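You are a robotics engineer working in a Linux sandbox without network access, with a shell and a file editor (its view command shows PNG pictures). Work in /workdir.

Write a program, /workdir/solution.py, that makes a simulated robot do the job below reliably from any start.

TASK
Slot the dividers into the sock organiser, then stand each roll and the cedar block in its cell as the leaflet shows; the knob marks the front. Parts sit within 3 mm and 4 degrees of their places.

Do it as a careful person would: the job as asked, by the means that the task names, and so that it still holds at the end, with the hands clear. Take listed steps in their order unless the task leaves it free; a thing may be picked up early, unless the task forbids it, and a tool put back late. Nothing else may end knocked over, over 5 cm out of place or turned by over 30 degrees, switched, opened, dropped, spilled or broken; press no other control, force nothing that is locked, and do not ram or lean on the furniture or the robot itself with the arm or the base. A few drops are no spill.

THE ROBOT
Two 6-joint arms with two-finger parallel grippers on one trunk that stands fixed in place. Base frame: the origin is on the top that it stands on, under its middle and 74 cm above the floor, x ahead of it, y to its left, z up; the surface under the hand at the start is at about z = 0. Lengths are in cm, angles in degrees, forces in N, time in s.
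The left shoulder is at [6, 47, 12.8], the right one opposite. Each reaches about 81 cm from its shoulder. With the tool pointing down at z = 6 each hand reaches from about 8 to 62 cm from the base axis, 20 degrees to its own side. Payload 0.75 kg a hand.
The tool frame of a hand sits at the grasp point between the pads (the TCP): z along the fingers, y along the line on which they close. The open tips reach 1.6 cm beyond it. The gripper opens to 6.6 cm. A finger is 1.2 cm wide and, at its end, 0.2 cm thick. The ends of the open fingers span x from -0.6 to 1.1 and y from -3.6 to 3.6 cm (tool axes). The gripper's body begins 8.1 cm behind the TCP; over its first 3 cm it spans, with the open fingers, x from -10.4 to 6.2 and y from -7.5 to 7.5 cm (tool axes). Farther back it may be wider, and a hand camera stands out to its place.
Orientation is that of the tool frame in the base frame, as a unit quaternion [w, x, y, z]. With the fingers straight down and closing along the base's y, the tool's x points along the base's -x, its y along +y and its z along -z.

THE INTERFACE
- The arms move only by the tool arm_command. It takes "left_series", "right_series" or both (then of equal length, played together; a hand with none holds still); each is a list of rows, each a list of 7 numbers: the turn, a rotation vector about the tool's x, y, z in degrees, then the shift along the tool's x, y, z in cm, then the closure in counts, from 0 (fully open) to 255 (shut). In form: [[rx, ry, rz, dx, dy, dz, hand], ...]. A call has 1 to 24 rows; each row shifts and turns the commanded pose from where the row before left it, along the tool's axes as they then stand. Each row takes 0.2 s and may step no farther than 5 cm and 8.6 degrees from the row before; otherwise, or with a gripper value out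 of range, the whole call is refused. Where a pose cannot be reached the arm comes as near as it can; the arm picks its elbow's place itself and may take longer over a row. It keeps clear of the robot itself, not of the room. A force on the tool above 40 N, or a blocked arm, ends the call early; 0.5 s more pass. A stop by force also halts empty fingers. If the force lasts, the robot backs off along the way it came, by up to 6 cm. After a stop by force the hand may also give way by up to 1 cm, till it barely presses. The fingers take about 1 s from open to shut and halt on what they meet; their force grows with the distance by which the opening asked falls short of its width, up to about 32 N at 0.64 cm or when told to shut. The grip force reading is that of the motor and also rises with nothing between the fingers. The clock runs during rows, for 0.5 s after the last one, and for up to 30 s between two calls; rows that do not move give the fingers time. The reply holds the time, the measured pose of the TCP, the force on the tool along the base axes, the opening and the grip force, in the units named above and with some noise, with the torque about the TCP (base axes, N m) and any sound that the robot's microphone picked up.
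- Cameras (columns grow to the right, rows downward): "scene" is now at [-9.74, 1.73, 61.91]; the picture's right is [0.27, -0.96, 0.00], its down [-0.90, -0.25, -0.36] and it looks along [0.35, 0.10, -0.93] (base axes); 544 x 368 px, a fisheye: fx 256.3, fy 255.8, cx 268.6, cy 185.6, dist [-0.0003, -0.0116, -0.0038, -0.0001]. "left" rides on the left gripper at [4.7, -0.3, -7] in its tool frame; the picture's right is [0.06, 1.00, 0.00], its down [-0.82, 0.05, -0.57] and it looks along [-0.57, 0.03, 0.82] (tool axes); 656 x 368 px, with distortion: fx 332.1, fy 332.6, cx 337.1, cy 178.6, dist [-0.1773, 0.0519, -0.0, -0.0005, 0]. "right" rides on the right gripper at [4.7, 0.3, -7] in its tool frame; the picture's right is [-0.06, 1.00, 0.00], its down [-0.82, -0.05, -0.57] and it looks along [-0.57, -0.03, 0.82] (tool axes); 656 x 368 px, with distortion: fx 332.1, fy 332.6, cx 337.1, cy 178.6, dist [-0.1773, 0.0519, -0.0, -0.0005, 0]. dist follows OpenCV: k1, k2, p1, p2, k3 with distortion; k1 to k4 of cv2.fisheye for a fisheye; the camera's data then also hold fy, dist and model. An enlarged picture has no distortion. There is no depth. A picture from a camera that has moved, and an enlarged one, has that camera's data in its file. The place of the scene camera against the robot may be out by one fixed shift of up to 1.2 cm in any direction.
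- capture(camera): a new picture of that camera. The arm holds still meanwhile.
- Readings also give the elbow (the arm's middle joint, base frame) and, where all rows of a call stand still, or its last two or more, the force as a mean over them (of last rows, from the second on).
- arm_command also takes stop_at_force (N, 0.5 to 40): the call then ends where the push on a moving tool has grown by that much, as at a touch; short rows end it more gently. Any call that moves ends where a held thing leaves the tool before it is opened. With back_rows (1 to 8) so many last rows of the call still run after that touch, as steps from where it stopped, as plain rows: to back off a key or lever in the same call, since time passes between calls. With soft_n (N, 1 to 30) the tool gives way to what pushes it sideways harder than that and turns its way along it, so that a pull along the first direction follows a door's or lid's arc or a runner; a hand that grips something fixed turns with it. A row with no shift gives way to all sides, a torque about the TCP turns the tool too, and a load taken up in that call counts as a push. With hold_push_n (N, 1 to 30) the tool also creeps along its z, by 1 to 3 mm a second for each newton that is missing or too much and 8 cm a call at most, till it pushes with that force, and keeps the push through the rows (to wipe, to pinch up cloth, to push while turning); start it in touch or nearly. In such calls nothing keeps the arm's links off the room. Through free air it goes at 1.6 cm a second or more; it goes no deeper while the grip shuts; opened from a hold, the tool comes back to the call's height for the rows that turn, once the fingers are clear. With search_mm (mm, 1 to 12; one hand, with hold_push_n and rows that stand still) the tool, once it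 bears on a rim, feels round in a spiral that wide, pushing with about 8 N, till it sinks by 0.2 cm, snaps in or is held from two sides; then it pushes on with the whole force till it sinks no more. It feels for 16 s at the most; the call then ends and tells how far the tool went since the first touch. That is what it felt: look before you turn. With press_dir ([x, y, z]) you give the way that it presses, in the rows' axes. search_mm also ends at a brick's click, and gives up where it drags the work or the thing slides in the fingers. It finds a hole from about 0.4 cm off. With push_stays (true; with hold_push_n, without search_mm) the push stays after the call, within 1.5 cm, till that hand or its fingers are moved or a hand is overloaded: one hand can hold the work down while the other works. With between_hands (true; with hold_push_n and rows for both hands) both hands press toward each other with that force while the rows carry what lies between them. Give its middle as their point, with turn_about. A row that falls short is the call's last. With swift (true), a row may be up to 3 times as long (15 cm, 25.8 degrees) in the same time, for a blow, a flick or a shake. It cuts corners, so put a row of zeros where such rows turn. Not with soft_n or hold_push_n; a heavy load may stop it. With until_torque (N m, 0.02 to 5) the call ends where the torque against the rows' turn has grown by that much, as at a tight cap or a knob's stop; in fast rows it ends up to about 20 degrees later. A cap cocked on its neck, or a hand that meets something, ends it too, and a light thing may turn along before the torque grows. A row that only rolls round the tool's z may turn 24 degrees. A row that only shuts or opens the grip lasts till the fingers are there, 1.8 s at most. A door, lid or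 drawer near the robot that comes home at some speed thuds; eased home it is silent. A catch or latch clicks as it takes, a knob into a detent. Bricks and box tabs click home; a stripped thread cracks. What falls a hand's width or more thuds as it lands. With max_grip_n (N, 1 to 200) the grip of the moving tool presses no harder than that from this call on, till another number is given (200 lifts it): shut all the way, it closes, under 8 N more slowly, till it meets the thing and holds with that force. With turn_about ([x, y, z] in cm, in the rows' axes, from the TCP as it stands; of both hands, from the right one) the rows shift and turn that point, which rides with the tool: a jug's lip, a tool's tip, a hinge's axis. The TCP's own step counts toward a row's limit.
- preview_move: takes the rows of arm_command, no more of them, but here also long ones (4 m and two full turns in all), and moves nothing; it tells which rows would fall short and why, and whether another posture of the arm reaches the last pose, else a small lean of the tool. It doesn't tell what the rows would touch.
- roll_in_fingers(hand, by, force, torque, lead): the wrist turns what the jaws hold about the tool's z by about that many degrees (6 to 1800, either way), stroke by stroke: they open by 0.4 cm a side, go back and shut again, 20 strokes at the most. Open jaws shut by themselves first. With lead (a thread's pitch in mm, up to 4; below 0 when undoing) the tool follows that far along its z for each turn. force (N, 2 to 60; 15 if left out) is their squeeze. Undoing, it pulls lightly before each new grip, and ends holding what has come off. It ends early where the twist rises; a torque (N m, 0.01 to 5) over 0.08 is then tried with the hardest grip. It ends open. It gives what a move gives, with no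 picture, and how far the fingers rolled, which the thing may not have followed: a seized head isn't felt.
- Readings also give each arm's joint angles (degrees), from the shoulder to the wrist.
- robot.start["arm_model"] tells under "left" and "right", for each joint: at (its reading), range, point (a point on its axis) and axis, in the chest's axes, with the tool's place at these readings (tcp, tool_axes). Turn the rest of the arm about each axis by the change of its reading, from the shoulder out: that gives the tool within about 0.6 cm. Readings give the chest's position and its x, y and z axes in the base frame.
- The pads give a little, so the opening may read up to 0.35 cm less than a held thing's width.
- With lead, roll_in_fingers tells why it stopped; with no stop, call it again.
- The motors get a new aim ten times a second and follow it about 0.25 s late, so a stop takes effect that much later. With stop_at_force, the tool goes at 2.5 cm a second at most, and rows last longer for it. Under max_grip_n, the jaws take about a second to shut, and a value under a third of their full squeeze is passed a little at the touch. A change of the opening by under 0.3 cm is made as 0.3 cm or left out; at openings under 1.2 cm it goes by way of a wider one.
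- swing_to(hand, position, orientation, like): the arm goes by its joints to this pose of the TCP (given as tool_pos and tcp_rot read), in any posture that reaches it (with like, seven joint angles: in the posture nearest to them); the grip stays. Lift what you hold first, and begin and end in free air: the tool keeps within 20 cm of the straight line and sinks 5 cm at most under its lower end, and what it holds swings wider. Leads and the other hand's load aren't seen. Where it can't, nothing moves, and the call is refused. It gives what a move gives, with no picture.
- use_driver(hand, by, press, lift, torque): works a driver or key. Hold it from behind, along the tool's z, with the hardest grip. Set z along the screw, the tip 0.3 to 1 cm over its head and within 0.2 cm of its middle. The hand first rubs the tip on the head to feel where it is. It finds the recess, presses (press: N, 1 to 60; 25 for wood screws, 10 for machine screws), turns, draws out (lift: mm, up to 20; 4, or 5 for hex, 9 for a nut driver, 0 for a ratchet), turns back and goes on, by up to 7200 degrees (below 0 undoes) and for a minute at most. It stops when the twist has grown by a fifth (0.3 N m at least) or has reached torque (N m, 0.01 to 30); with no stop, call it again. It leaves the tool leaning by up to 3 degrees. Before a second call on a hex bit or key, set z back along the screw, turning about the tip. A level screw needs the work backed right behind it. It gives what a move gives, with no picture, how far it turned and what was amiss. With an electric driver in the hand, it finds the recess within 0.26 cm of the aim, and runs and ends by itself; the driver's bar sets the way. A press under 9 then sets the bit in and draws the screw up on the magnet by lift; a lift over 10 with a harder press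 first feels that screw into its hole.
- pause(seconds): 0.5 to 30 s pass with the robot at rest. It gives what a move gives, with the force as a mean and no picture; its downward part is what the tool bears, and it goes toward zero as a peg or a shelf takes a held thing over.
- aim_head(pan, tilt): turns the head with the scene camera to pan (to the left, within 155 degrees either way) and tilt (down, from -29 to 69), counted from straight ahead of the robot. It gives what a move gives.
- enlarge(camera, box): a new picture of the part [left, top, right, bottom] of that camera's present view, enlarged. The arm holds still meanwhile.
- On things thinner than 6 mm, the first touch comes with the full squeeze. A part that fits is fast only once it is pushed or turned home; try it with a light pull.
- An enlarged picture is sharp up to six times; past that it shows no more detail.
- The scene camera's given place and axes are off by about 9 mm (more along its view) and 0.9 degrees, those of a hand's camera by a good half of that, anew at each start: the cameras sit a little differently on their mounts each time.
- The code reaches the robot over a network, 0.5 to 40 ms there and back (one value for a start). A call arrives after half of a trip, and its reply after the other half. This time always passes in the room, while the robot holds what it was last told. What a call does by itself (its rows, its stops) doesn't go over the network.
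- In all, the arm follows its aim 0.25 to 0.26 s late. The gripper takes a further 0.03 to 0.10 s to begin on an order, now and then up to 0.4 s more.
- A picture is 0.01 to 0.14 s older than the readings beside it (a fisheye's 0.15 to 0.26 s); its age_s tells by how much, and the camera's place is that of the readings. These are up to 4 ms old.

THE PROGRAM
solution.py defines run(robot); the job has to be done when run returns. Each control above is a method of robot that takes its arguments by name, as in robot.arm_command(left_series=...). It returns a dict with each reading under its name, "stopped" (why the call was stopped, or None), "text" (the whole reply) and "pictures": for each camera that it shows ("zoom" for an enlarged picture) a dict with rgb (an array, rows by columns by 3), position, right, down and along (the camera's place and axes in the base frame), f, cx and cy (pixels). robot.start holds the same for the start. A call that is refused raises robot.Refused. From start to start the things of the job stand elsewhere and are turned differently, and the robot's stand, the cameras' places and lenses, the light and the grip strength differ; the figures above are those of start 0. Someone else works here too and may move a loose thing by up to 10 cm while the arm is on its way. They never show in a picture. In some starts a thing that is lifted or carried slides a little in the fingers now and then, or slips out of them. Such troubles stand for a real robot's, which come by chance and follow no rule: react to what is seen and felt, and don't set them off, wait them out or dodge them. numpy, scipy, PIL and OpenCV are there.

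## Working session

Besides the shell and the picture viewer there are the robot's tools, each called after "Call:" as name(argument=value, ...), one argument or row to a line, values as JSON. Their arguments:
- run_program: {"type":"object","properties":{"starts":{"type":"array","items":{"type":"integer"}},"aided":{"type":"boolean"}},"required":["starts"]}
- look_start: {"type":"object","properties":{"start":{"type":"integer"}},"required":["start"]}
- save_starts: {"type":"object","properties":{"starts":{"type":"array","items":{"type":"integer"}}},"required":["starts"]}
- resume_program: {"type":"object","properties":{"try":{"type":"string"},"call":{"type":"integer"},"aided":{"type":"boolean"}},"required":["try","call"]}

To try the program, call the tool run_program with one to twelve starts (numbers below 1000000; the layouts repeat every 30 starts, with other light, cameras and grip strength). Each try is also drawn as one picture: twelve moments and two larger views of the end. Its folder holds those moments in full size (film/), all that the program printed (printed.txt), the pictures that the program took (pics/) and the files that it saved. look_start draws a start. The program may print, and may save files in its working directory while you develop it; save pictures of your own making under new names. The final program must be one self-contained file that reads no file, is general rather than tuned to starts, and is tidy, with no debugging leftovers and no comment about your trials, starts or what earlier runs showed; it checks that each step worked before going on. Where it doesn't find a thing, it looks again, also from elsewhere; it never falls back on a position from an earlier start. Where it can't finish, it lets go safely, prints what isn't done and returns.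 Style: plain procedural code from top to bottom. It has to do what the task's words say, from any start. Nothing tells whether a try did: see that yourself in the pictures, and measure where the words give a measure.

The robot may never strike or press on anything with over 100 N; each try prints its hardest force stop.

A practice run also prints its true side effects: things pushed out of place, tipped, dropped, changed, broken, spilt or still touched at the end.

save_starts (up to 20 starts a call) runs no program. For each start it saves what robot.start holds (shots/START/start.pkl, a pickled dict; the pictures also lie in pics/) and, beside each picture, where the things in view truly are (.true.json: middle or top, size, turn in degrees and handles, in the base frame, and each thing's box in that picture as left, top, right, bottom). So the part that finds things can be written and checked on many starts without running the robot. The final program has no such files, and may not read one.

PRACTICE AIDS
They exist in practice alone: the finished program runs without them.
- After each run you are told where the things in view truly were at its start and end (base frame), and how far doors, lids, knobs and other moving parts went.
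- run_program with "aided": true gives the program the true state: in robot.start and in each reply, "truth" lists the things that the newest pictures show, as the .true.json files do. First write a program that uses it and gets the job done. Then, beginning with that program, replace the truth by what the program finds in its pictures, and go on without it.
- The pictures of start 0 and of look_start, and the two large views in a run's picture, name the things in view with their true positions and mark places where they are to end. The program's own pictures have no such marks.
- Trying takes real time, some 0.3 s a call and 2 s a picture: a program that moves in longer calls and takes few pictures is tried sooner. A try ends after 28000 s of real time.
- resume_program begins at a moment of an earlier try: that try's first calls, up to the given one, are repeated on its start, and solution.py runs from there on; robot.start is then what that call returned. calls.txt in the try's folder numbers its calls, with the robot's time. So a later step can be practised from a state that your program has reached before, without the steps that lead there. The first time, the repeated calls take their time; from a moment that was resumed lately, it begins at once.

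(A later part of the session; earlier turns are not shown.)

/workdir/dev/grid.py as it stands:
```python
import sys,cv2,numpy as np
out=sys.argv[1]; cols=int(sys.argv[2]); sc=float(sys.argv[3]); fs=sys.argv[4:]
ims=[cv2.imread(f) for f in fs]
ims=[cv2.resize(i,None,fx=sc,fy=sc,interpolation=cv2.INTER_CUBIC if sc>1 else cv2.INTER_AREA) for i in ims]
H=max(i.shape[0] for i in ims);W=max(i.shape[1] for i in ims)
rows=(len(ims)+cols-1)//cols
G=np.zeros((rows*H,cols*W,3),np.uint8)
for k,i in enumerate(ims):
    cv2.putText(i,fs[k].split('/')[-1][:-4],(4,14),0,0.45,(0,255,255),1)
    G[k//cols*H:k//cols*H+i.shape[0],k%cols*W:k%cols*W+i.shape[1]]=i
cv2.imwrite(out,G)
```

```bash
cd /workdir; ls runs/006_start0/pics/*zoom.png | head -4; python3 dev/grid.py view/a.png 2 1.5 $(ls runs/006_start0/pics/*zoom.png | head -4)
```

```text
runs/006_start0/pics/009_zoom.png
runs/006_start0/pics/010_zoom.png
runs/006_start0/pics/011_zoom.png
runs/006_start0/pics/012_zoom.png
```

View /workdir/view/a.png

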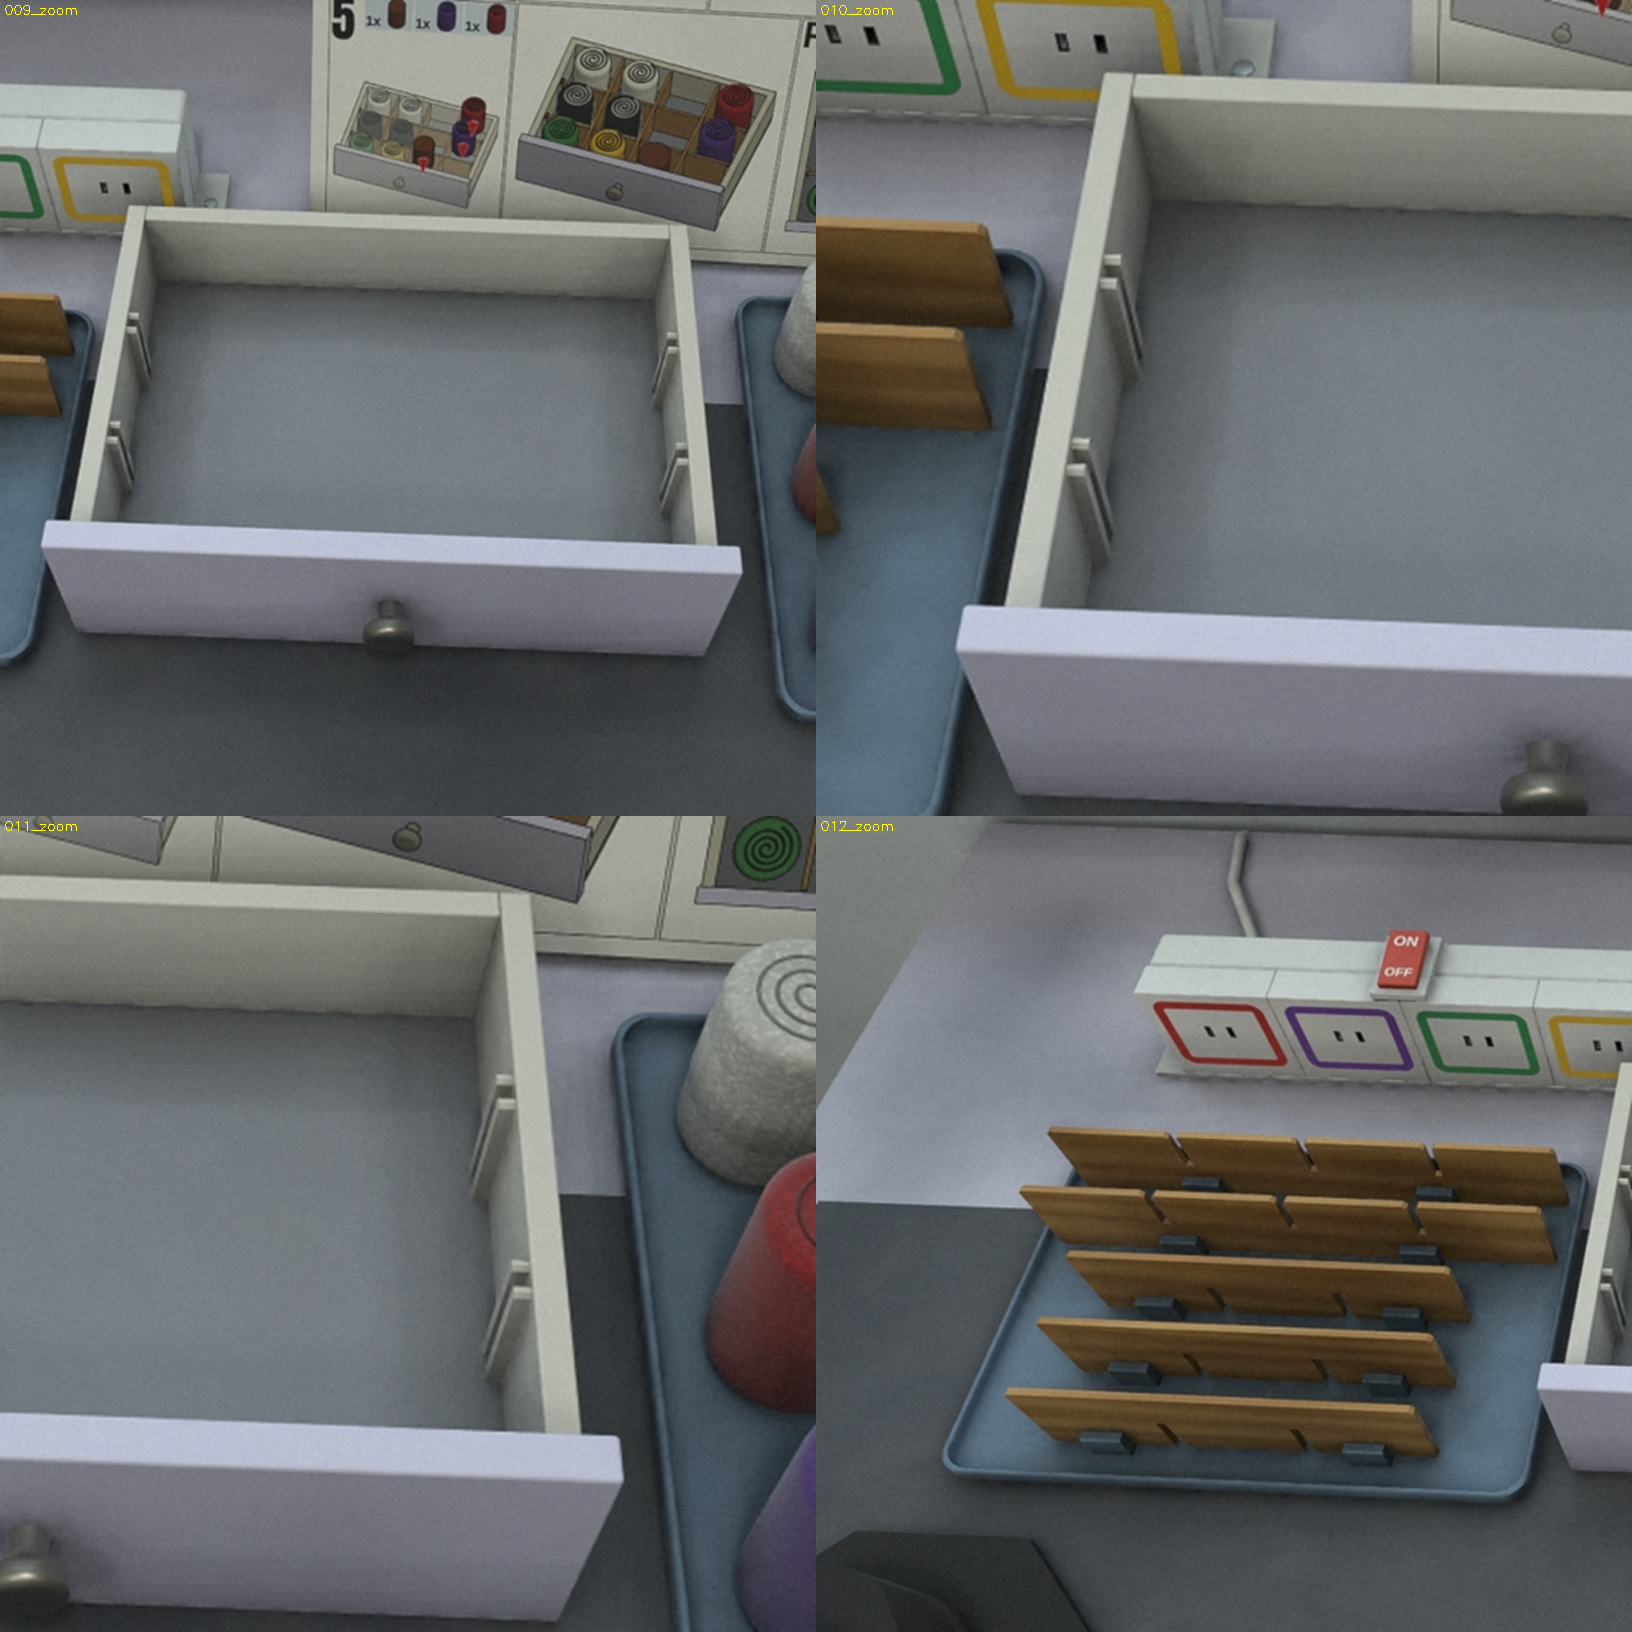

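```bash
cd /workdir; cat > dev/vis0.py <<'E'
import numpy as np, cv2, pickle, json
from scipy.spatial.transform import Rotation as Rot
from scipy.optimize import least_squares
from scipy.ndimage import map_coordinates
np.set_printoptions(precision=3,suppress=True,linewidth=200)
def frame(R,p):
    T=np.eye(4);T[:3,:3]=R;T[:3,3]=p;return T
def inv(T): return frame(T[:3,:3].T,-T[:3,:3].T@T[:3,3])
def app(T,P): return np.asarray(P)@T[:3,:3].T+T[:3,3]
def nudge(T,d): return frame(Rot.from_rotvec(d[3:],degrees=True).as_matrix()@T[:3,:3],T[:3,3]+d[:3])
def diff(A,B): return np.r_[A[:3,3]-B[:3,3],Rot.from_matrix(A[:3,:3]@B[:3,:3].T).as_rotvec(degrees=True)]
def camT(pic): return frame(Rot.from_matrix(np.array([pic['right'],pic['down'],pic['along']]).T).as_matrix(),pic['position'])
def proj(pic,T,P):
    q=(np.asarray(P,float)-T[:3,3])@T[:3,:3]
    x=q[...,:2]/np.maximum(q[...,2:],0.1)
    r2=(x*x).sum(-1,keepdims=True)
    m=pic.get('model')
    if m=='fisheye':
        k=pic['dist'];r=np.sqrt(r2)+1e-9;t=np.arctan(r);t2=t*t
        x=x*t*(1+t2*(k[0]+t2*(k[1]+t2*(k[2]+t2*k[3]))))/r
    elif m=='radial':
        k1,k2,p1,p2,k3=pic['dist'];a=x[...,:1];b=x[...,1:]
        x=x*(1+r2*(k1+r2*(k2+r2*k3)))+np.concatenate([2*p1*a*b+p2*(r2+2*a*a),p1*(r2+2*b*b)+2*p2*a*b],-1)
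    return x*[pic['f'],pic.get('fy',pic['f'])]+[pic['cx'],pic['cy']]
def loadpic(f):
    p=json.load(open(f+'.json')); p={k:np.array(v) if isinstance(v,list) else v for k,v in p.items()}
    p['rgb']=cv2.imread(f+'.png')[:,:,::-1].copy(); return p
E
cat > dev/g1.py <<'E'
import sys; sys.path.insert(0,'dev')
from vis0 import *
d='runs/006_start0/pics/'
p9,p10,p11=[loadpic(d+n) for n in('009_zoom','010_zoom','011_zoom')]
h1=loadpic(d+'015_left');h2=loadpic(d+'044_left');h3=loadpic(d+'020_left')
def pts(g):
    a,b,t,H,zf,tp,xr,hr,pr=g
    return dict(BLO=[b+t,a+t,H],BRO=[b+t,-a-t,H],BLI=[b,a,H],BRI=[b,-a,H],FL=[b,a,zf],FR=[b,-a,zf],
      PBL=[-b,15.3,8.8],PFL=[-b-tp,15.3,8.8],PBR=[-b,-15.3,8.8],PFR=[-b-tp,-15.3,8.8],PL0=[-b-tp,15.3,0],PR0=[-b-tp,-15.3,0],
      GL1=[xr,a-pr,hr],GL0=[-xr,a-pr,hr],GR1=[xr,-a+pr,hr],GR0=[-xr,-a+pr,hr])
f=lambda u,v,ox=0,oy=0,s=1.5:((u-ox+.5)/s-.5,(v-oy+.5)/s-.5)
obs=[(0,p9,k,f(*u)) for k,u in dict(BLO=(130,206),BRO=(686,226),BLI=(144,221),BRI=(669,238),FL=(156,281),FR=(655,298),PBL=(47,519),PFL=(42,545),PBR=(739,547),PFR=(742,574),PL0=(77,630),PR0=(705,655)).items()]
obs+=[(0,p10,k,f(*u,816)) for k,u in dict(BLO=(1105,72),BLI=(1131,98),FL=(1152,200),PBL=(965,605),PFL=(957,650),PL0=(1018,792),GL1=(1118,270),GL0=(1087,454)).items()]
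obs+=[(0,p11,k,f(*u,0,816)) for k,u in dict(BRO=(529,893),BRI=(501,916),FR=(475,1017),PBR=(619,1437),PFR=(623,1482),PR0=(557,1620),GR1=(497,1090),GR0=(512,1277)).items()]
obs+=[(1,h1,k,f(*u,0,0,.8)) for k,u in dict(BLO=(433,54),PBL=(232,34),PFL=(215,34),FL=(397,63),GL0=(301,52),GL1=(366,56),GR0=(289,282),GR1=(338,282)).items()]
obs+=[(2,h2,k,f(*u,0,588,.8)) for k,u in dict(PBR=(173,804),PFR=(162,800),PBL=(326,617),PFL=(303,617),BLO=(481,717),BRO=(303,811),FR=(298,777)).items()]
obs+=[(3,h3,k,f(*u,525,0,.8)) for k,u in dict(PBR=(686,241),PFR=(673,242),BRO=(887,217),FR=(867,179),GR0=(753,211),GR1=(815,211)).items()]
O=frame(np.eye(3),[32.5,2,0])
C=[camT(p) for p in (p9,h1,h2,h3)]
def res(x):
    P=pts(x[:9])
    return np.concatenate([proj(p,nudge(C[i],x[9+6*i:15+6*i]),app(O,P[k]))-u for i,p,k,u in obs])
s=least_squares(res,np.r_[14,10,.8,7,.6,1.4,3.33,6,.5,np.zeros(24)],loss='soft_l1')
print(s.x[:9]);print(s.x[9:].reshape(-1,6));print(np.abs(s.fun).mean(),np.abs(s.fun).max())
E
python3 dev/g1.py
```

```text
[13.984  9.931  0.957  6.078  0.898  1.331  3.291  5.876  0.454]
[[ 0.716  0.763  0.391 -0.65   0.068 -0.908]
 [-1.01   0.362  0.317 -0.742 -2.595 -2.231]
 [ 0.223  0.562  1.177  0.39  -0.468 -2.979]
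 [ 0.769 -0.592  1.023  1.451 -0.244 -3.652]]
0.9330910506354211 12.213064655200697
```

```bash
cd /workdir; cat >> dev/vis0.py <<'E'
def hidden(eye,P,boxes,eps=0.02):
    """boxes: (n,2,3) axis-aligned; eye, P in the same frame"""
    D=P-eye; D=np.where(np.abs(D)<1e-9,1e-9,D)
    t0=(boxes[None,:,0]+eps-eye)/D[:,None]; t1=(boxes[None,:,1]-eps-eye)/D[:,None]
    lo=np.minimum(t0,t1).max(-1); hi=np.maximum(t0,t1).min(-1)
    return ((lo<hi)&(lo<1)&(hi>0)).any(1)
def profiles(pic,uv,nrm,reach,along=2):
    if 'img' not in pic: pic['img']=cv2.GaussianBlur(pic['rgb'].astype(np.float32),(0,0),0.6)
    s=np.arange(-reach-1,reach+1.01,0.5)
    tan=nrm[:,::-1]*[1,-1]
    out=0
    for k in range(-along,along+1):
        g=(uv[:,None]+s[None,:,None]*nrm[:,None]+k*tan[:,None]).astype(np.float32)
        out=out+cv2.remap(pic['img'],g[...,0],g[...,1],cv2.INTER_CUBIC,borderMode=cv2.BORDER_REPLICATE)
    out=out/(2*along+1)
    return s[1:-1],out[:,2:]-out[:,:-2]
def find_edges(pic,uv,nrm,reach):
    s,g=profiles(pic,uv,nrm,reach)
    m=np.linalg.norm(g,axis=2)
    pk=(m[:,1:-1]>=m[:,:-2])&(m[:,1:-1]>m[:,2:])
    sc=pk*np.sqrt(m[:,1:-1])*np.exp(-0.5*(s[1:-1]/reach)**2)
    i=sc.argmax(1)+1; r=np.arange(len(i))
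    a,b,c=m[r,i-1],m[r,i],m[r,i+1]
    off=s[i]+0.25*(a-c)/np.minimum(a-2*b+c,-1e-6)
    return off,b*pk.any(1),g[r,i]
E
cat > dev/g2.py <<'E'
import sys,glob; sys.path.insert(0,'dev')
from vis0 import *
names='a b t H zf tp bf tb xr hr pr rg rw Hp wp'.split()
g0=np.array([14,10,1,6.1,.9,1.3,10,1,3.33,5.8,.45,.25,.5,8.8,15.3])
def model(g):
    a,b,t,H,zf,tp,bf,tb,xr,hr,pr,rg,rw,Hp,wp=g
    E=[];N=[]
    def e(n,p,q): E.append([p,q]);N.append(n)
    B=[[[-bf-tp,-wp,0],[-bf,wp,Hp]],[[b,-a,0],[b+tb,a,H]],[[-bf,-a,0],[b,a,zf]],[[-bf,a,0],[b+tb,a+t,H]],[[-bf,-a-t,0],[b+tb,-a,H]],[[-bf-4,-1.5,2],[-bf-tp,1.5,6.5]]]
    for s in(1,-1):
        e('side_out',[-bf,s*(a+t),H],[b+tb,s*(a+t),H]); e('side_in',[-bf,s*a,H],[b,s*a,H]); e('side_floor',[-bf,s*a,zf],[b,s*a,zf])
        e('side_foot',[-bf,s*(a+t),0],[b+tb,s*(a+t),0])
        e('pan_end',[-bf-tp,s*wp,Hp],[-bf,s*wp,Hp]); e('pan_vf',[-bf-tp,s*wp,0],[-bf-tp,s*wp,Hp]); e('pan_vb',[-bf,s*wp,0],[-bf,s*wp,Hp])
        e('corner',[b,s*a,zf],[b,s*a,H]);e('fcorner',[-bf,s*a,zf],[-bf,s*a,H])
        for x in(-xr,xr):
            for k in(-1,1):
                x0,x1=sorted([x+k*rg,x+k*(rg+rw)]); y0,y1=sorted([s*a,s*(a-pr)])
                B.append([[x0,y0,zf],[x1,y1,hr-.1]])
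                e('rib_in',[x+k*rg,s*(a-pr),zf],[x+k*rg,s*(a-pr),hr-.3]); e('rib_out',[x+k*(rg+rw),s*(a-pr),zf],[x+k*(rg+rw),s*(a-pr),hr-.3])
                e('rib_foot',[x0,s*(a-pr),zf],[x1,s*(a-pr),zf])
    e('back_out',[b+tb,-a-t,H],[b+tb,a+t,H]);e('back_in',[b,-a,H],[b,a,H]);e('back_floor',[b,-a,zf],[b,a,zf]);e('front_floor',[-bf,-a,zf],[-bf,a,zf])
    e('pan_in',[-bf,-wp,Hp],[-bf,wp,Hp]);e('pan_out',[-bf-tp,-wp,Hp],[-bf-tp,wp,Hp]);e('pan_foot',[-bf-tp,-wp,0],[-bf-tp,wp,0])
    return np.array(E,float),np.array(B,float),N
O=frame(np.eye(3),[32.5,2,0])
d='runs/006_start0/pics/'
groups=[([d+'009_zoom',d+'010_zoom',d+'011_zoom'],[0.716,0.763,0.391,-0.65,0.068,-0.908]),
([d+'015_left',d+'016_zoom'],[-1.01,0.362,0.317,-0.742,-2.595,-2.231]),([d+'044_left',d+'045_zoom'],[0.223,0.562,1.177,0.39,-0.468,-2.979]),([d+'020_left',d+'021_zoom'],[0.769,-0.592,1.023,1.451,-0.244,-3.652]),
([d+'040_left',d+'041_zoom'],[0.223,0.562,1.177,0.39,-0.468,-2.979])]
V=[];C=[]
for i,(fs,dd) in enumerate(groups):
    for f in fs: V.append((i,loadpic(f)))
    C.append(nudge(camT(V[-1][1]),np.array(dd)))
g=g0.copy()
free=[i for i,n in enumerate(names) if n not in('wp','b','hr')]
for it,reach in enumerate([12,8,5,3,3,2,2]):
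    E,B,N=model(g); obs=[]
    for i,p in V:
        L=np.linalg.norm(E[:,1]-E[:,0],axis=1)
        idx=np.concatenate([np.full(max(1,int(l/.25)),k) for k,l in enumerate(L)]); fr=np.concatenate([(np.arange(max(1,int(l/.25)))+.5)/max(1,int(l/.25)) for l in L])
        P=E[idx,0]+fr[:,None]*(E[idx,1]-E[idx,0])
        Tc=inv(O)@C[i]
        uv=proj(p,Tc,P); t=proj(p,Tc,P+.01*(E[idx,1]-E[idx,0])/L[idx,None])-uv; t/=np.linalg.norm(t,axis=1)[:,None]+1e-12
        n=t[:,::-1]*[1,-1]; H,W=p['rgb'].shape[:2]
        q=app(inv(Tc),P)
        ok=~hidden(Tc[:3,3],P,B)&(uv>4).all(1)&(uv<[W-5,H-5]).all(1)&(q[:,2]>.5*np.linalg.norm(q,axis=1))
        if reach>4: ok&=np.array([not N[k].startswith('rib') for k in idx])
        if i>0:
            dark=cv2.dilate((cv2.GaussianBlur(p['rgb'],(0,0),2).max(2)<48).astype(np.uint8),np.ones((9,9)))
            ui=np.clip(uv,0,[W-1,H-1]).astype(int); ok&=dark[ui[:,1],ui[:,0]]==0
        if ok.sum()==0: continue
        off,m,_=find_edges(p,uv[ok],n[ok],reach); k=m>3
        obs.append((i,p,idx[ok][k],fr[ok][k],(uv[ok]+off[:,None]*n[ok])[k],n[ok][k],np.minimum(m[k]/10,1)))
    def res(x,w=True):
        gg=g.copy()
        if it>=2: gg[free]+=x[:len(free)]
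        gg[6]=gg[1]=gg[6]
        E,_,_=model(gg); x=x[len(free):]
        return np.concatenate([((proj(p,inv(O)@nudge(C[i],x[6*i:6*i+6]),E[idx,0]+fr[:,None]*(E[idx,1]-E[idx,0]))-u)*n).sum(1)*(wt if w else 1) for i,p,idx,fr,u,n,wt in obs])
    s=least_squares(lambda x:np.r_[res(x),x*.1],np.zeros(len(free)+6*len(C)),loss='cauchy',f_scale=reach/5,max_nfev=15)
    r=res(s.x,False)
    if it>=2: g[free]+=s.x[:len(free)]; g[1]=g[6]
    C=[nudge(c,s.x[len(free)+6*i:][:6]) for i,c in enumerate(C)]
    print(reach,np.median(np.abs(r)),dict(zip(names,g.round(3).tolist())))
ids=np.concatenate([o[2] for o in obs]);nm=np.array(N)[ids]
for n in sorted(set(N)): 
    if (nm==n).any(): print(n,(nm==n).sum(),np.median(np.abs(r[nm==n])).round(2),end='; ')
print()
ims=[]
for i,p,idx,fr,u,n,wt in obs:
    if p.get('model') or i==0: print(i,diff(C[i],camT(p)))
    E,_,_=model(g); uv=proj(p,inv(O)@C[i],E[idx,0]+fr[:,None]*(E[idx,1]-E[idx,0]))
    im=cv2.resize(p['rgb'][:,:,::-1],None,fx=2,fy=2,interpolation=cv2.INTER_CUBIC)
    for a in uv: cv2.circle(im,tuple(((a*2+.5)*8).astype(int)),8,(0,0,255),-1,cv2.LINE_AA,3)
    cv2.imwrite(f'view/t{len(ims)}.png',im); ims.append(im)
E
python3 dev/g2.py; python3 dev/grid.py view/a.png 2 0.65 view/t{1,3,4,5,7,8}.png
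```

```text
12 0.5319048151218623 {'a': 14.0, 'b': 10.0, 't': 1.0, 'H': 6.1, 'zf': 0.9, 'tp': 1.3, 'bf': 10.0, 'tb': 1.0, 'xr': 3.33, 'hr': 5.8, 'pr': 0.45, 'rg': 0.25, 'rw': 0.5, 'Hp': 8.8, 'wp': 15.3}
8 0.4504282088891952 {'a': 14.0, 'b': 10.0, 't': 1.0, 'H': 6.1, 'zf': 0.9, 'tp': 1.3, 'bf': 10.0, 'tb': 1.0, 'xr': 3.33, 'hr': 5.8, 'pr': 0.45, 'rg': 0.25, 'rw': 0.5, 'Hp': 8.8, 'wp': 15.3}
5 0.2241369078517157 {'a': 14.053, 'b': 10.05, 't': 0.984, 'H': 5.852, 'zf': 0.731, 'tp': 1.363, 'bf': 10.05, 'tb': 0.973, 'xr': 3.33, 'hr': 5.8, 'pr': 0.45, 'rg': 0.25, 'rw': 0.5, 'Hp': 8.724, 'wp': 15.3}
3 0.22085634486557487 {'a': 14.055, 'b': 10.043, 't': 0.985, 'H': 5.851, 'zf': 0.74, 'tp': 1.37, 'bf': 10.043, 'tb': 0.979, 'xr': 3.337, 'hr': 5.8, 'pr': 0.503, 'rg': 0.211, 'rw': 0.446, 'Hp': 8.724, 'wp': 15.3}
3 0.21296836979947778 {'a': 14.055, 'b': 10.043, 't': 0.985, 'H': 5.85, 'zf': 0.74, 'tp': 1.368, 'bf': 10.043, 'tb': 0.979, 'xr': 3.341, 'hr': 5.8, 'pr': 0.511, 'rg': 0.218, 'rw': 0.443, 'Hp': 8.725, 'wp': 15.3}
2 0.20045625700324776 {'a': 14.055, 'b': 10.043, 't': 0.986, 'H': 5.847, 'zf': 0.741, 'tp': 1.368, 'bf': 10.043, 'tb': 0.981, 'xr': 3.342, 'hr': 5.8, 'pr': 0.516, 'rg': 0.222, 'rw': 0.444, 'Hp': 8.719, 'wp': 15.3}
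2 0.19920574728776536 {'a': 14.055, 'b': 10.044, 't': 0.986, 'H': 5.847, 'zf': 0.742, 'tp': 1.368, 'bf': 10.044, 'tb': 0.981, 'xr': 3.342, 'hr': 5.8, 'pr': 0.516, 'rg': 0.222, 'rw': 0.444, 'Hp': 8.719, 'wp': 15.3}
back_floor 514 0.27; back_in 475 0.17; back_out 488 0.14; corner 160 0.54; fcorner 69 0.15; front_floor 225 0.15; pan_end 51 0.28; pan_foot 280 0.23; pan_in 662 0.18; pan_out 626 0.2; pan_vb 74 0.37; pan_vf 166 0.12; rib_foot 33 0.6; rib_in 699 0.18; rib_out 759 0.17; side_floor 459 0.37; side_foot 58 0.18; side_in 882 0.18; side_out 837 0.23; 
0 [ 0.256  0.699  0.071 -0.619 -0.298 -0.89 ]
0 [ 0.256  0.699  0.071 -0.619 -0.298 -0.89 ]
0 [ 0.256  0.699  0.071 -0.619 -0.298 -0.89 ]
1 [ 0.183 -0.215  0.873  0.278 -0.057 -2.002]
2 [-0.     0.424  0.556  0.45  -1.532 -2.599]
3 [ 0.085  0.051  0.793  0.42  -0.889 -2.23 ]
4 [-0.165  0.39   0.567  0.733 -1.526 -2.52 ]
```

View /workdir/view/a.png

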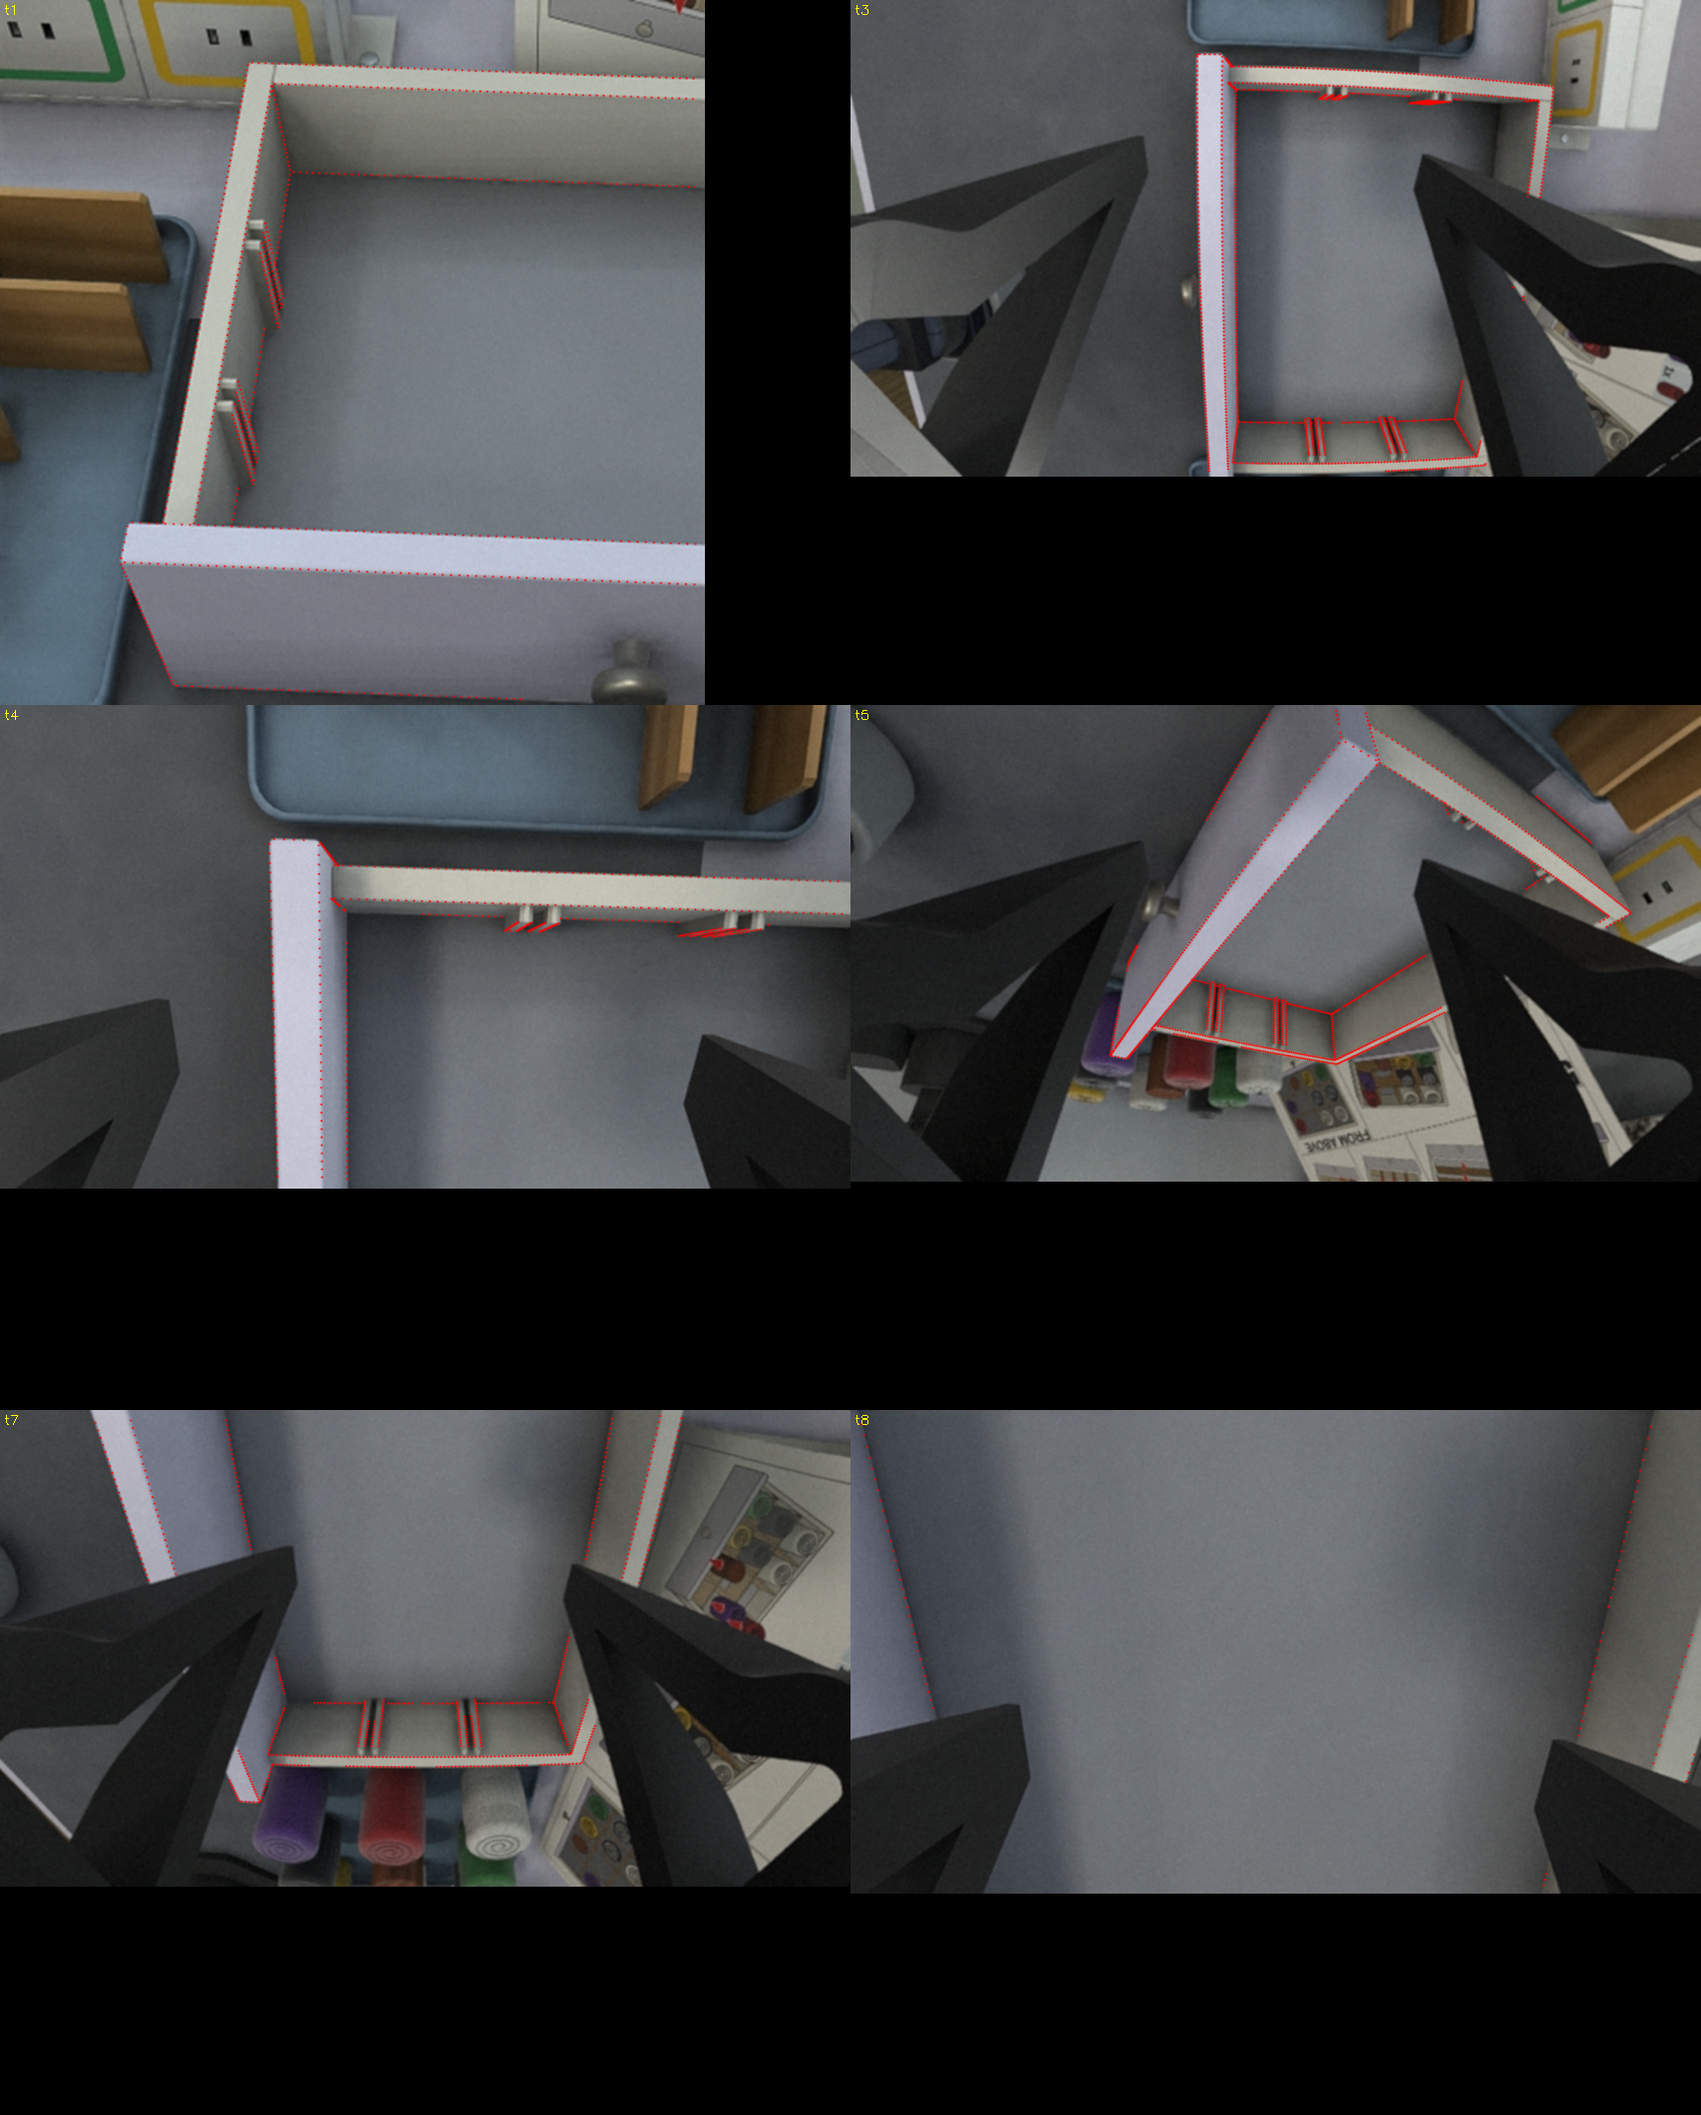

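```bash
cd /workdir; mkdir -p src; cat > src/10_geometry.py <<'E'
# ---------------------------------------------------------------- frames

def turn(vector):
    """Rotation matrix of a rotation vector in degrees."""
    return cv2.Rodrigues(np.radians(np.asarray(vector, float)))[0]


def turn_vector(rotation):
    return Rotation.from_matrix(rotation).as_rotvec(degrees=True)


def frame(place=(0, 0, 0), rotation=np.eye(3)):
    pose = np.eye(4)
    pose[:3, :3] = rotation
    pose[:3, 3] = place
    return pose


def level(x, y, z, yaw=0.0):
    return frame((x, y, z), turn((0, 0, yaw)))


def inverse(pose):
    return frame(-pose[:3, :3].T @ pose[:3, 3], pose[:3, :3].T)


def apply(pose, points):
    return np.asarray(points, float) @ pose[:3, :3].T + pose[:3, 3]


def nudge(pose, step):
    """Shift a pose and turn it about its own origin, both in base axes."""
    return frame(pose[:3, 3] + step[:3], turn(step[3:]) @ pose[:3, :3])


def raised(pose, height):
    return frame(pose[:3, 3] + (0, 0, height), pose[:3, :3])


def offset(pose, other):
    """The nudge that takes other to pose."""
    return np.r_[pose[:3, 3] - other[:3, 3], turn_vector(pose[:3, :3] @ other[:3, :3].T)]


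def yaw_of(pose):
    return np.degrees(np.arctan2(pose[1, 0], pose[0, 0]))


def lean_of(pose):
    return np.degrees(np.arccos(np.clip(pose[2, 2], -1, 1)))


def tool_turn(yaw, tilt=0.0):
    """Fingers down, camera looking toward yaw; a tilt swings the fingers that way."""
    return turn((0, 0, yaw)) @ np.diag([-1.0, 1.0, -1.0]) @ turn((0, -tilt, 0))


E
cat > src/20_arm.py <<'E'
# ---------------------------------------------------------------- arm kinematics

def make_arm(start, hand):
    model = start['arm_model'][hand]
    chest = np.array(start['chest position'])
    axes = np.array(model['axis'])[JOINTS]
    return {
        'at': np.array(model['at'])[JOINTS],
        'range': np.array(model['range'])[JOINTS],
        'points': np.array(model['point'])[JOINTS] + chest,
        'axes': axes / np.linalg.norm(axes, axis=1)[:, None],
        'tool': frame(model['tcp'] + chest, turn(turn_vector(np.array(model['tool_axes']).T))),
        'slack': np.zeros(6),
        'closure': 0,
    }


def forward(arm, angles):
    """Tool pose, its change per degree of each joint, and the joints' places."""
    rotation, shift = np.eye(3), np.zeros(3)
    axes, points = np.zeros((6, 3)), np.zeros((6, 3))
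    for j in range(6):
        axes[j] = rotation @ arm['axes'][j]
        points[j] = rotation @ arm['points'][j] + shift
        rotation = rotation @ turn(arm['axes'][j] * (angles[j] - arm['at'][j]))
        shift = points[j] - rotation @ arm['points'][j]
    pose = frame(shift, rotation) @ arm['tool']
    return pose, np.vstack([np.radians(np.cross(axes, pose[:3, 3] - points).T), axes.T]), points


def solve_joints(arm, pose, seed=None):
    """Joint angles for a tool pose, elbow up, or None if it is out of reach."""
    shoulder = arm['points'][1]
    wrist = apply(pose, apply(inverse(arm['tool']), arm['points'][4])) - shoulder
    if np.linalg.norm(wrist) > ARM_LENGTH:
        return None
    if seed is None:
        bearing = np.degrees(np.arctan2(wrist[1], wrist[0]))
        seed = np.array([bearing * arm['axes'][0, 2], 10, 80, 0, 80, 0.0])
        roll = yaw_of(inverse(forward(arm, seed)[0]) @ pose)
        seed[5] = roll * np.sign(arm['axes'][5] @ arm['tool'][:3, 2])
    angles = np.array(seed, float)
    for _ in range(40):
        now, rates, _ = forward(arm, angles)
        miss = offset(pose, now)
        if np.abs(miss).max() < 1e-3:
            inside = (angles > arm['range'][:, 0] + 2) & (angles < arm['range'][:, 1] - 2)
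            return angles if inside.all() else None
        step = np.linalg.solve(rates.T @ rates + 1e-5 * np.eye(6), rates.T @ miss)
        angles += step * min(1, 20 / np.abs(step).max())
        angles[2] = max(angles[2], arm['range'][2, 0] + 14)
    return None


def take_readings(state, reply):
    """Update both arms' joint angles, refined by the finer position reading."""
    state['reply'] = reply
    for hand in HANDS:
        arm = state[hand]
        angles = np.array(reply[hand + '_joint angles'], float)[JOINTS]
        pose, rates, _ = forward(arm, angles)
        miss = np.array(reply[hand + '_tool_pos']) - pose[:3, 3]
        angles += rates[:3].T @ np.linalg.solve(rates[:3] @ rates[:3].T + 0.03 * np.eye(3), miss)
        arm['slack'] = np.clip(arm['slack'] - angles + arm.get('angles', angles), -FRICTION, FRICTION)
        arm['angles'] = angles
        arm['width'] = reply[hand + '_gripper_width']
        arm.setdefault('aim', angles)


E
cat > dev/head0.py <<'E'
import cv2, pickle, time
import numpy as np
from scipy.spatial.transform import Rotation
np.set_printoptions(precision=2,suppress=True,linewidth=200)
HANDS=('left','right')
JOINTS=[0,1,3,4,5,6]
ARM_LENGTH=59.8
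FRICTION=np.array([0.14,0.85,0.45,0.3,0.25,0.25])
SAG=np.array([0,0,-0.4,0,0.1,0])
class Log:
    def __init__(s,robot): s.robot=robot; s.log=[('start',{},robot.start)]; s.start=robot.start; s.Refused=robot.Refused
    def __getattr__(s,n):
        def f(**k):
            r=getattr(s.robot,n)(**k); s.log.append((n,k,r)); return r
        return f
    def save(s): pickle.dump(s.log,open('log.pkl','wb'))
E
cat > dev/collect.py <<'E'
def drive(state,hand,aim,pace=3.0):
    arm=state[hand]
    a=forward(arm,arm['aim'])[0]; b=forward(arm,aim)[0]
    n=int(np.ceil(max(np.linalg.norm(b[:3,3]-a[:3,3])/pace,np.abs(aim-arm['aim']).sum()/7/1.0 if False else np.linalg.norm(aim-arm['aim'])/6,1)))
    rows=[];last=a
    for t in np.arange(1,n+1)/n:
        p=frame(a[:3,3]+t*(b[:3,3]-a[:3,3]),forward(arm,arm['aim']+t*(aim-arm['aim']))[0][:3,:3])
        s=inverse(last)@p; last=p
        rows.append([*turn_vector(s[:3,:3]).tolist(),*s[:3,3].tolist(),arm['closure']])
    q0=arm['angles']; s0=arm['slack']
    for i in range(0,n,24):
        r=state['robot'].arm_command(**{hand+'_series':rows[i:i+24]})
        if r['stopped']: print('stopped',r['stopped'])
    arm['slack']=arm['slack']+aim-arm['aim']; arm['aim']=aim
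    take_readings(state,r)
def go(state,hand,pose):
    arm=state[hand]; q=solve_joints(arm,pose)
    if q is None: print('no ik',pose[:3,3]); return False
    drive(state,hand,q+SAG+FRICTION*np.clip((q-arm['angles'])/0.5,-1,1))
    print(hand,'go err',offset(forward(arm,arm['angles'])[0],pose),q)
    return True
def settle(state,hand,pose,n=3):
    arm=state[hand]; q=solve_joints(arm,pose,arm['angles'])
    for i in range(n):
        e=q-arm['angles']
        want=np.abs(e)>[0.03,0.25,0.15,0.1,0.1,0.1]
        drive(state,hand,arm['aim']+e+0.7*want*(np.sign(e)*FRICTION-arm['slack']))
        print('   settle',offset(forward(arm,arm['angles'])[0],pose),'slack',arm['slack'])
def run(robot):
    robot=Log(robot)
    state={'robot':robot}
    for h in HANDS: state[h]=make_arm(robot.start,h)
    take_readings(state,robot.start)
    org=[t for t in robot.start['truth'] if t['name']=='sock organiser'][0]['centre']
    ox,oy=org[0]+1.2,org[1]
    go(state,'left',frame([25,42,24],tool_turn(0)))
    go(state,'right',frame([25,-40,24],tool_turn(0)))
    take_readings(state,robot.aim_head(pan=0,tilt=58))
    robot.pause(seconds=0.5)
    robot.capture(camera='scene')
    robot.enlarge(camera='scene',box=[200,100,340,240])
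    rng=np.random.default_rng(int(abs(org[0]*7+org[1]*13)))
    for hand,s in(('left',1),('right',-1)):
        k=0
        for trial in range(200):
            yaw=s*rng.uniform(-130,30); tilt=rng.uniform(-20,25)
            z=rng.uniform(14,26)
            back=(z-3)*np.tan(np.radians(tilt+20))-3
            p=[ox+rng.uniform(-4,4)-back*np.cos(np.radians(yaw)),oy+rng.uniform(-6,6)-back*np.sin(np.radians(yaw)),z]
            if p[0]>ox+4 or p[0]<15: continue
            pose=frame(p,tool_turn(yaw,tilt)); q=solve_joints(state[hand],pose)
            if q is None or q[2]<30: continue
            state[hand]['closure']=[0,0,128,0,0,240,0,0,0,64,0,0,0,0][k]
            go(state,hand,pose); 
            take_readings(state,robot.pause(seconds=1.0))
            robot.capture(camera=hand)
            if k in(3,7):
                for j in range(4):
                    pose=nudge(pose,rng.normal(size=6)*[.2,.2,.1,.3,.3,.7])
                    settle(state,hand,pose)
                    robot.capture(camera=hand)
            k+=1
            if k==14: break
        go(state,hand,frame([25,s*42,24],tool_turn(0)))
    robot.save()
E
cat dev/head0.py src/10_geometry.py src/20_arm.py dev/collect.py > solution.py
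python3 - <<'E'
exec(open('/workdir/solution.py').read())
s=pickle.load(open('/workdir/shots/0/start.pkl','rb'))
for h in HANDS:
    a=make_arm(s,h)
    for yaw in(-150,-90,0,90,150):
        t=time.time();print(h,yaw,solve_joints(a,frame([33,3,12],tool_turn(yaw,0))),solve_joints(a,frame([25,30*(1 if h=='left' else -1),12],tool_turn(yaw,25))),round(time.time()-t,4))
E
```

```text
left -150 [ 58.45  34.01  60.54  -0.06  85.45 -91.58] [  25.88   -6.87  122.99   20.81   79.24 -130.86] 0.0035
left -90 [ 58.45  34.03  60.51  -0.03  85.51 -31.59] [ 24.22 -23.22 138.11  27.15  57.41 -79.09] 0.0019
left 0 [58.44 34.03 60.51  0.03 85.49 58.39] [ 58.09 -25.01 139.44 -26.04  54.69  71.25] 0.0034
left 90 [ 58.44  34.    60.57   0.02  85.4  148.4 ] [ 53.21  -2.41 117.95 -14.7   85.07 147.11] 0.0018
left 150 [  58.45   33.99   60.57   -0.03   85.4  -151.59] [  38.86    1.18  113.62    3.72   89.9  -172.  ] 0.0017
right -150 None [  38.89    1.16  113.62    3.74   89.91 -171.98] 0.001
right -90 None [ 53.23  -2.42 117.95 -14.68  85.09 147.12] 0.001
right 0 None [ 58.13 -25.01 139.44 -26.04  54.71  71.27] 0.0012
right 90 None [ 24.31 -23.25 138.12  27.15  57.4  -79.01] 0.0012
right 150 None [  25.94   -6.9   123.     20.84   79.25 -130.82] 0.001
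```

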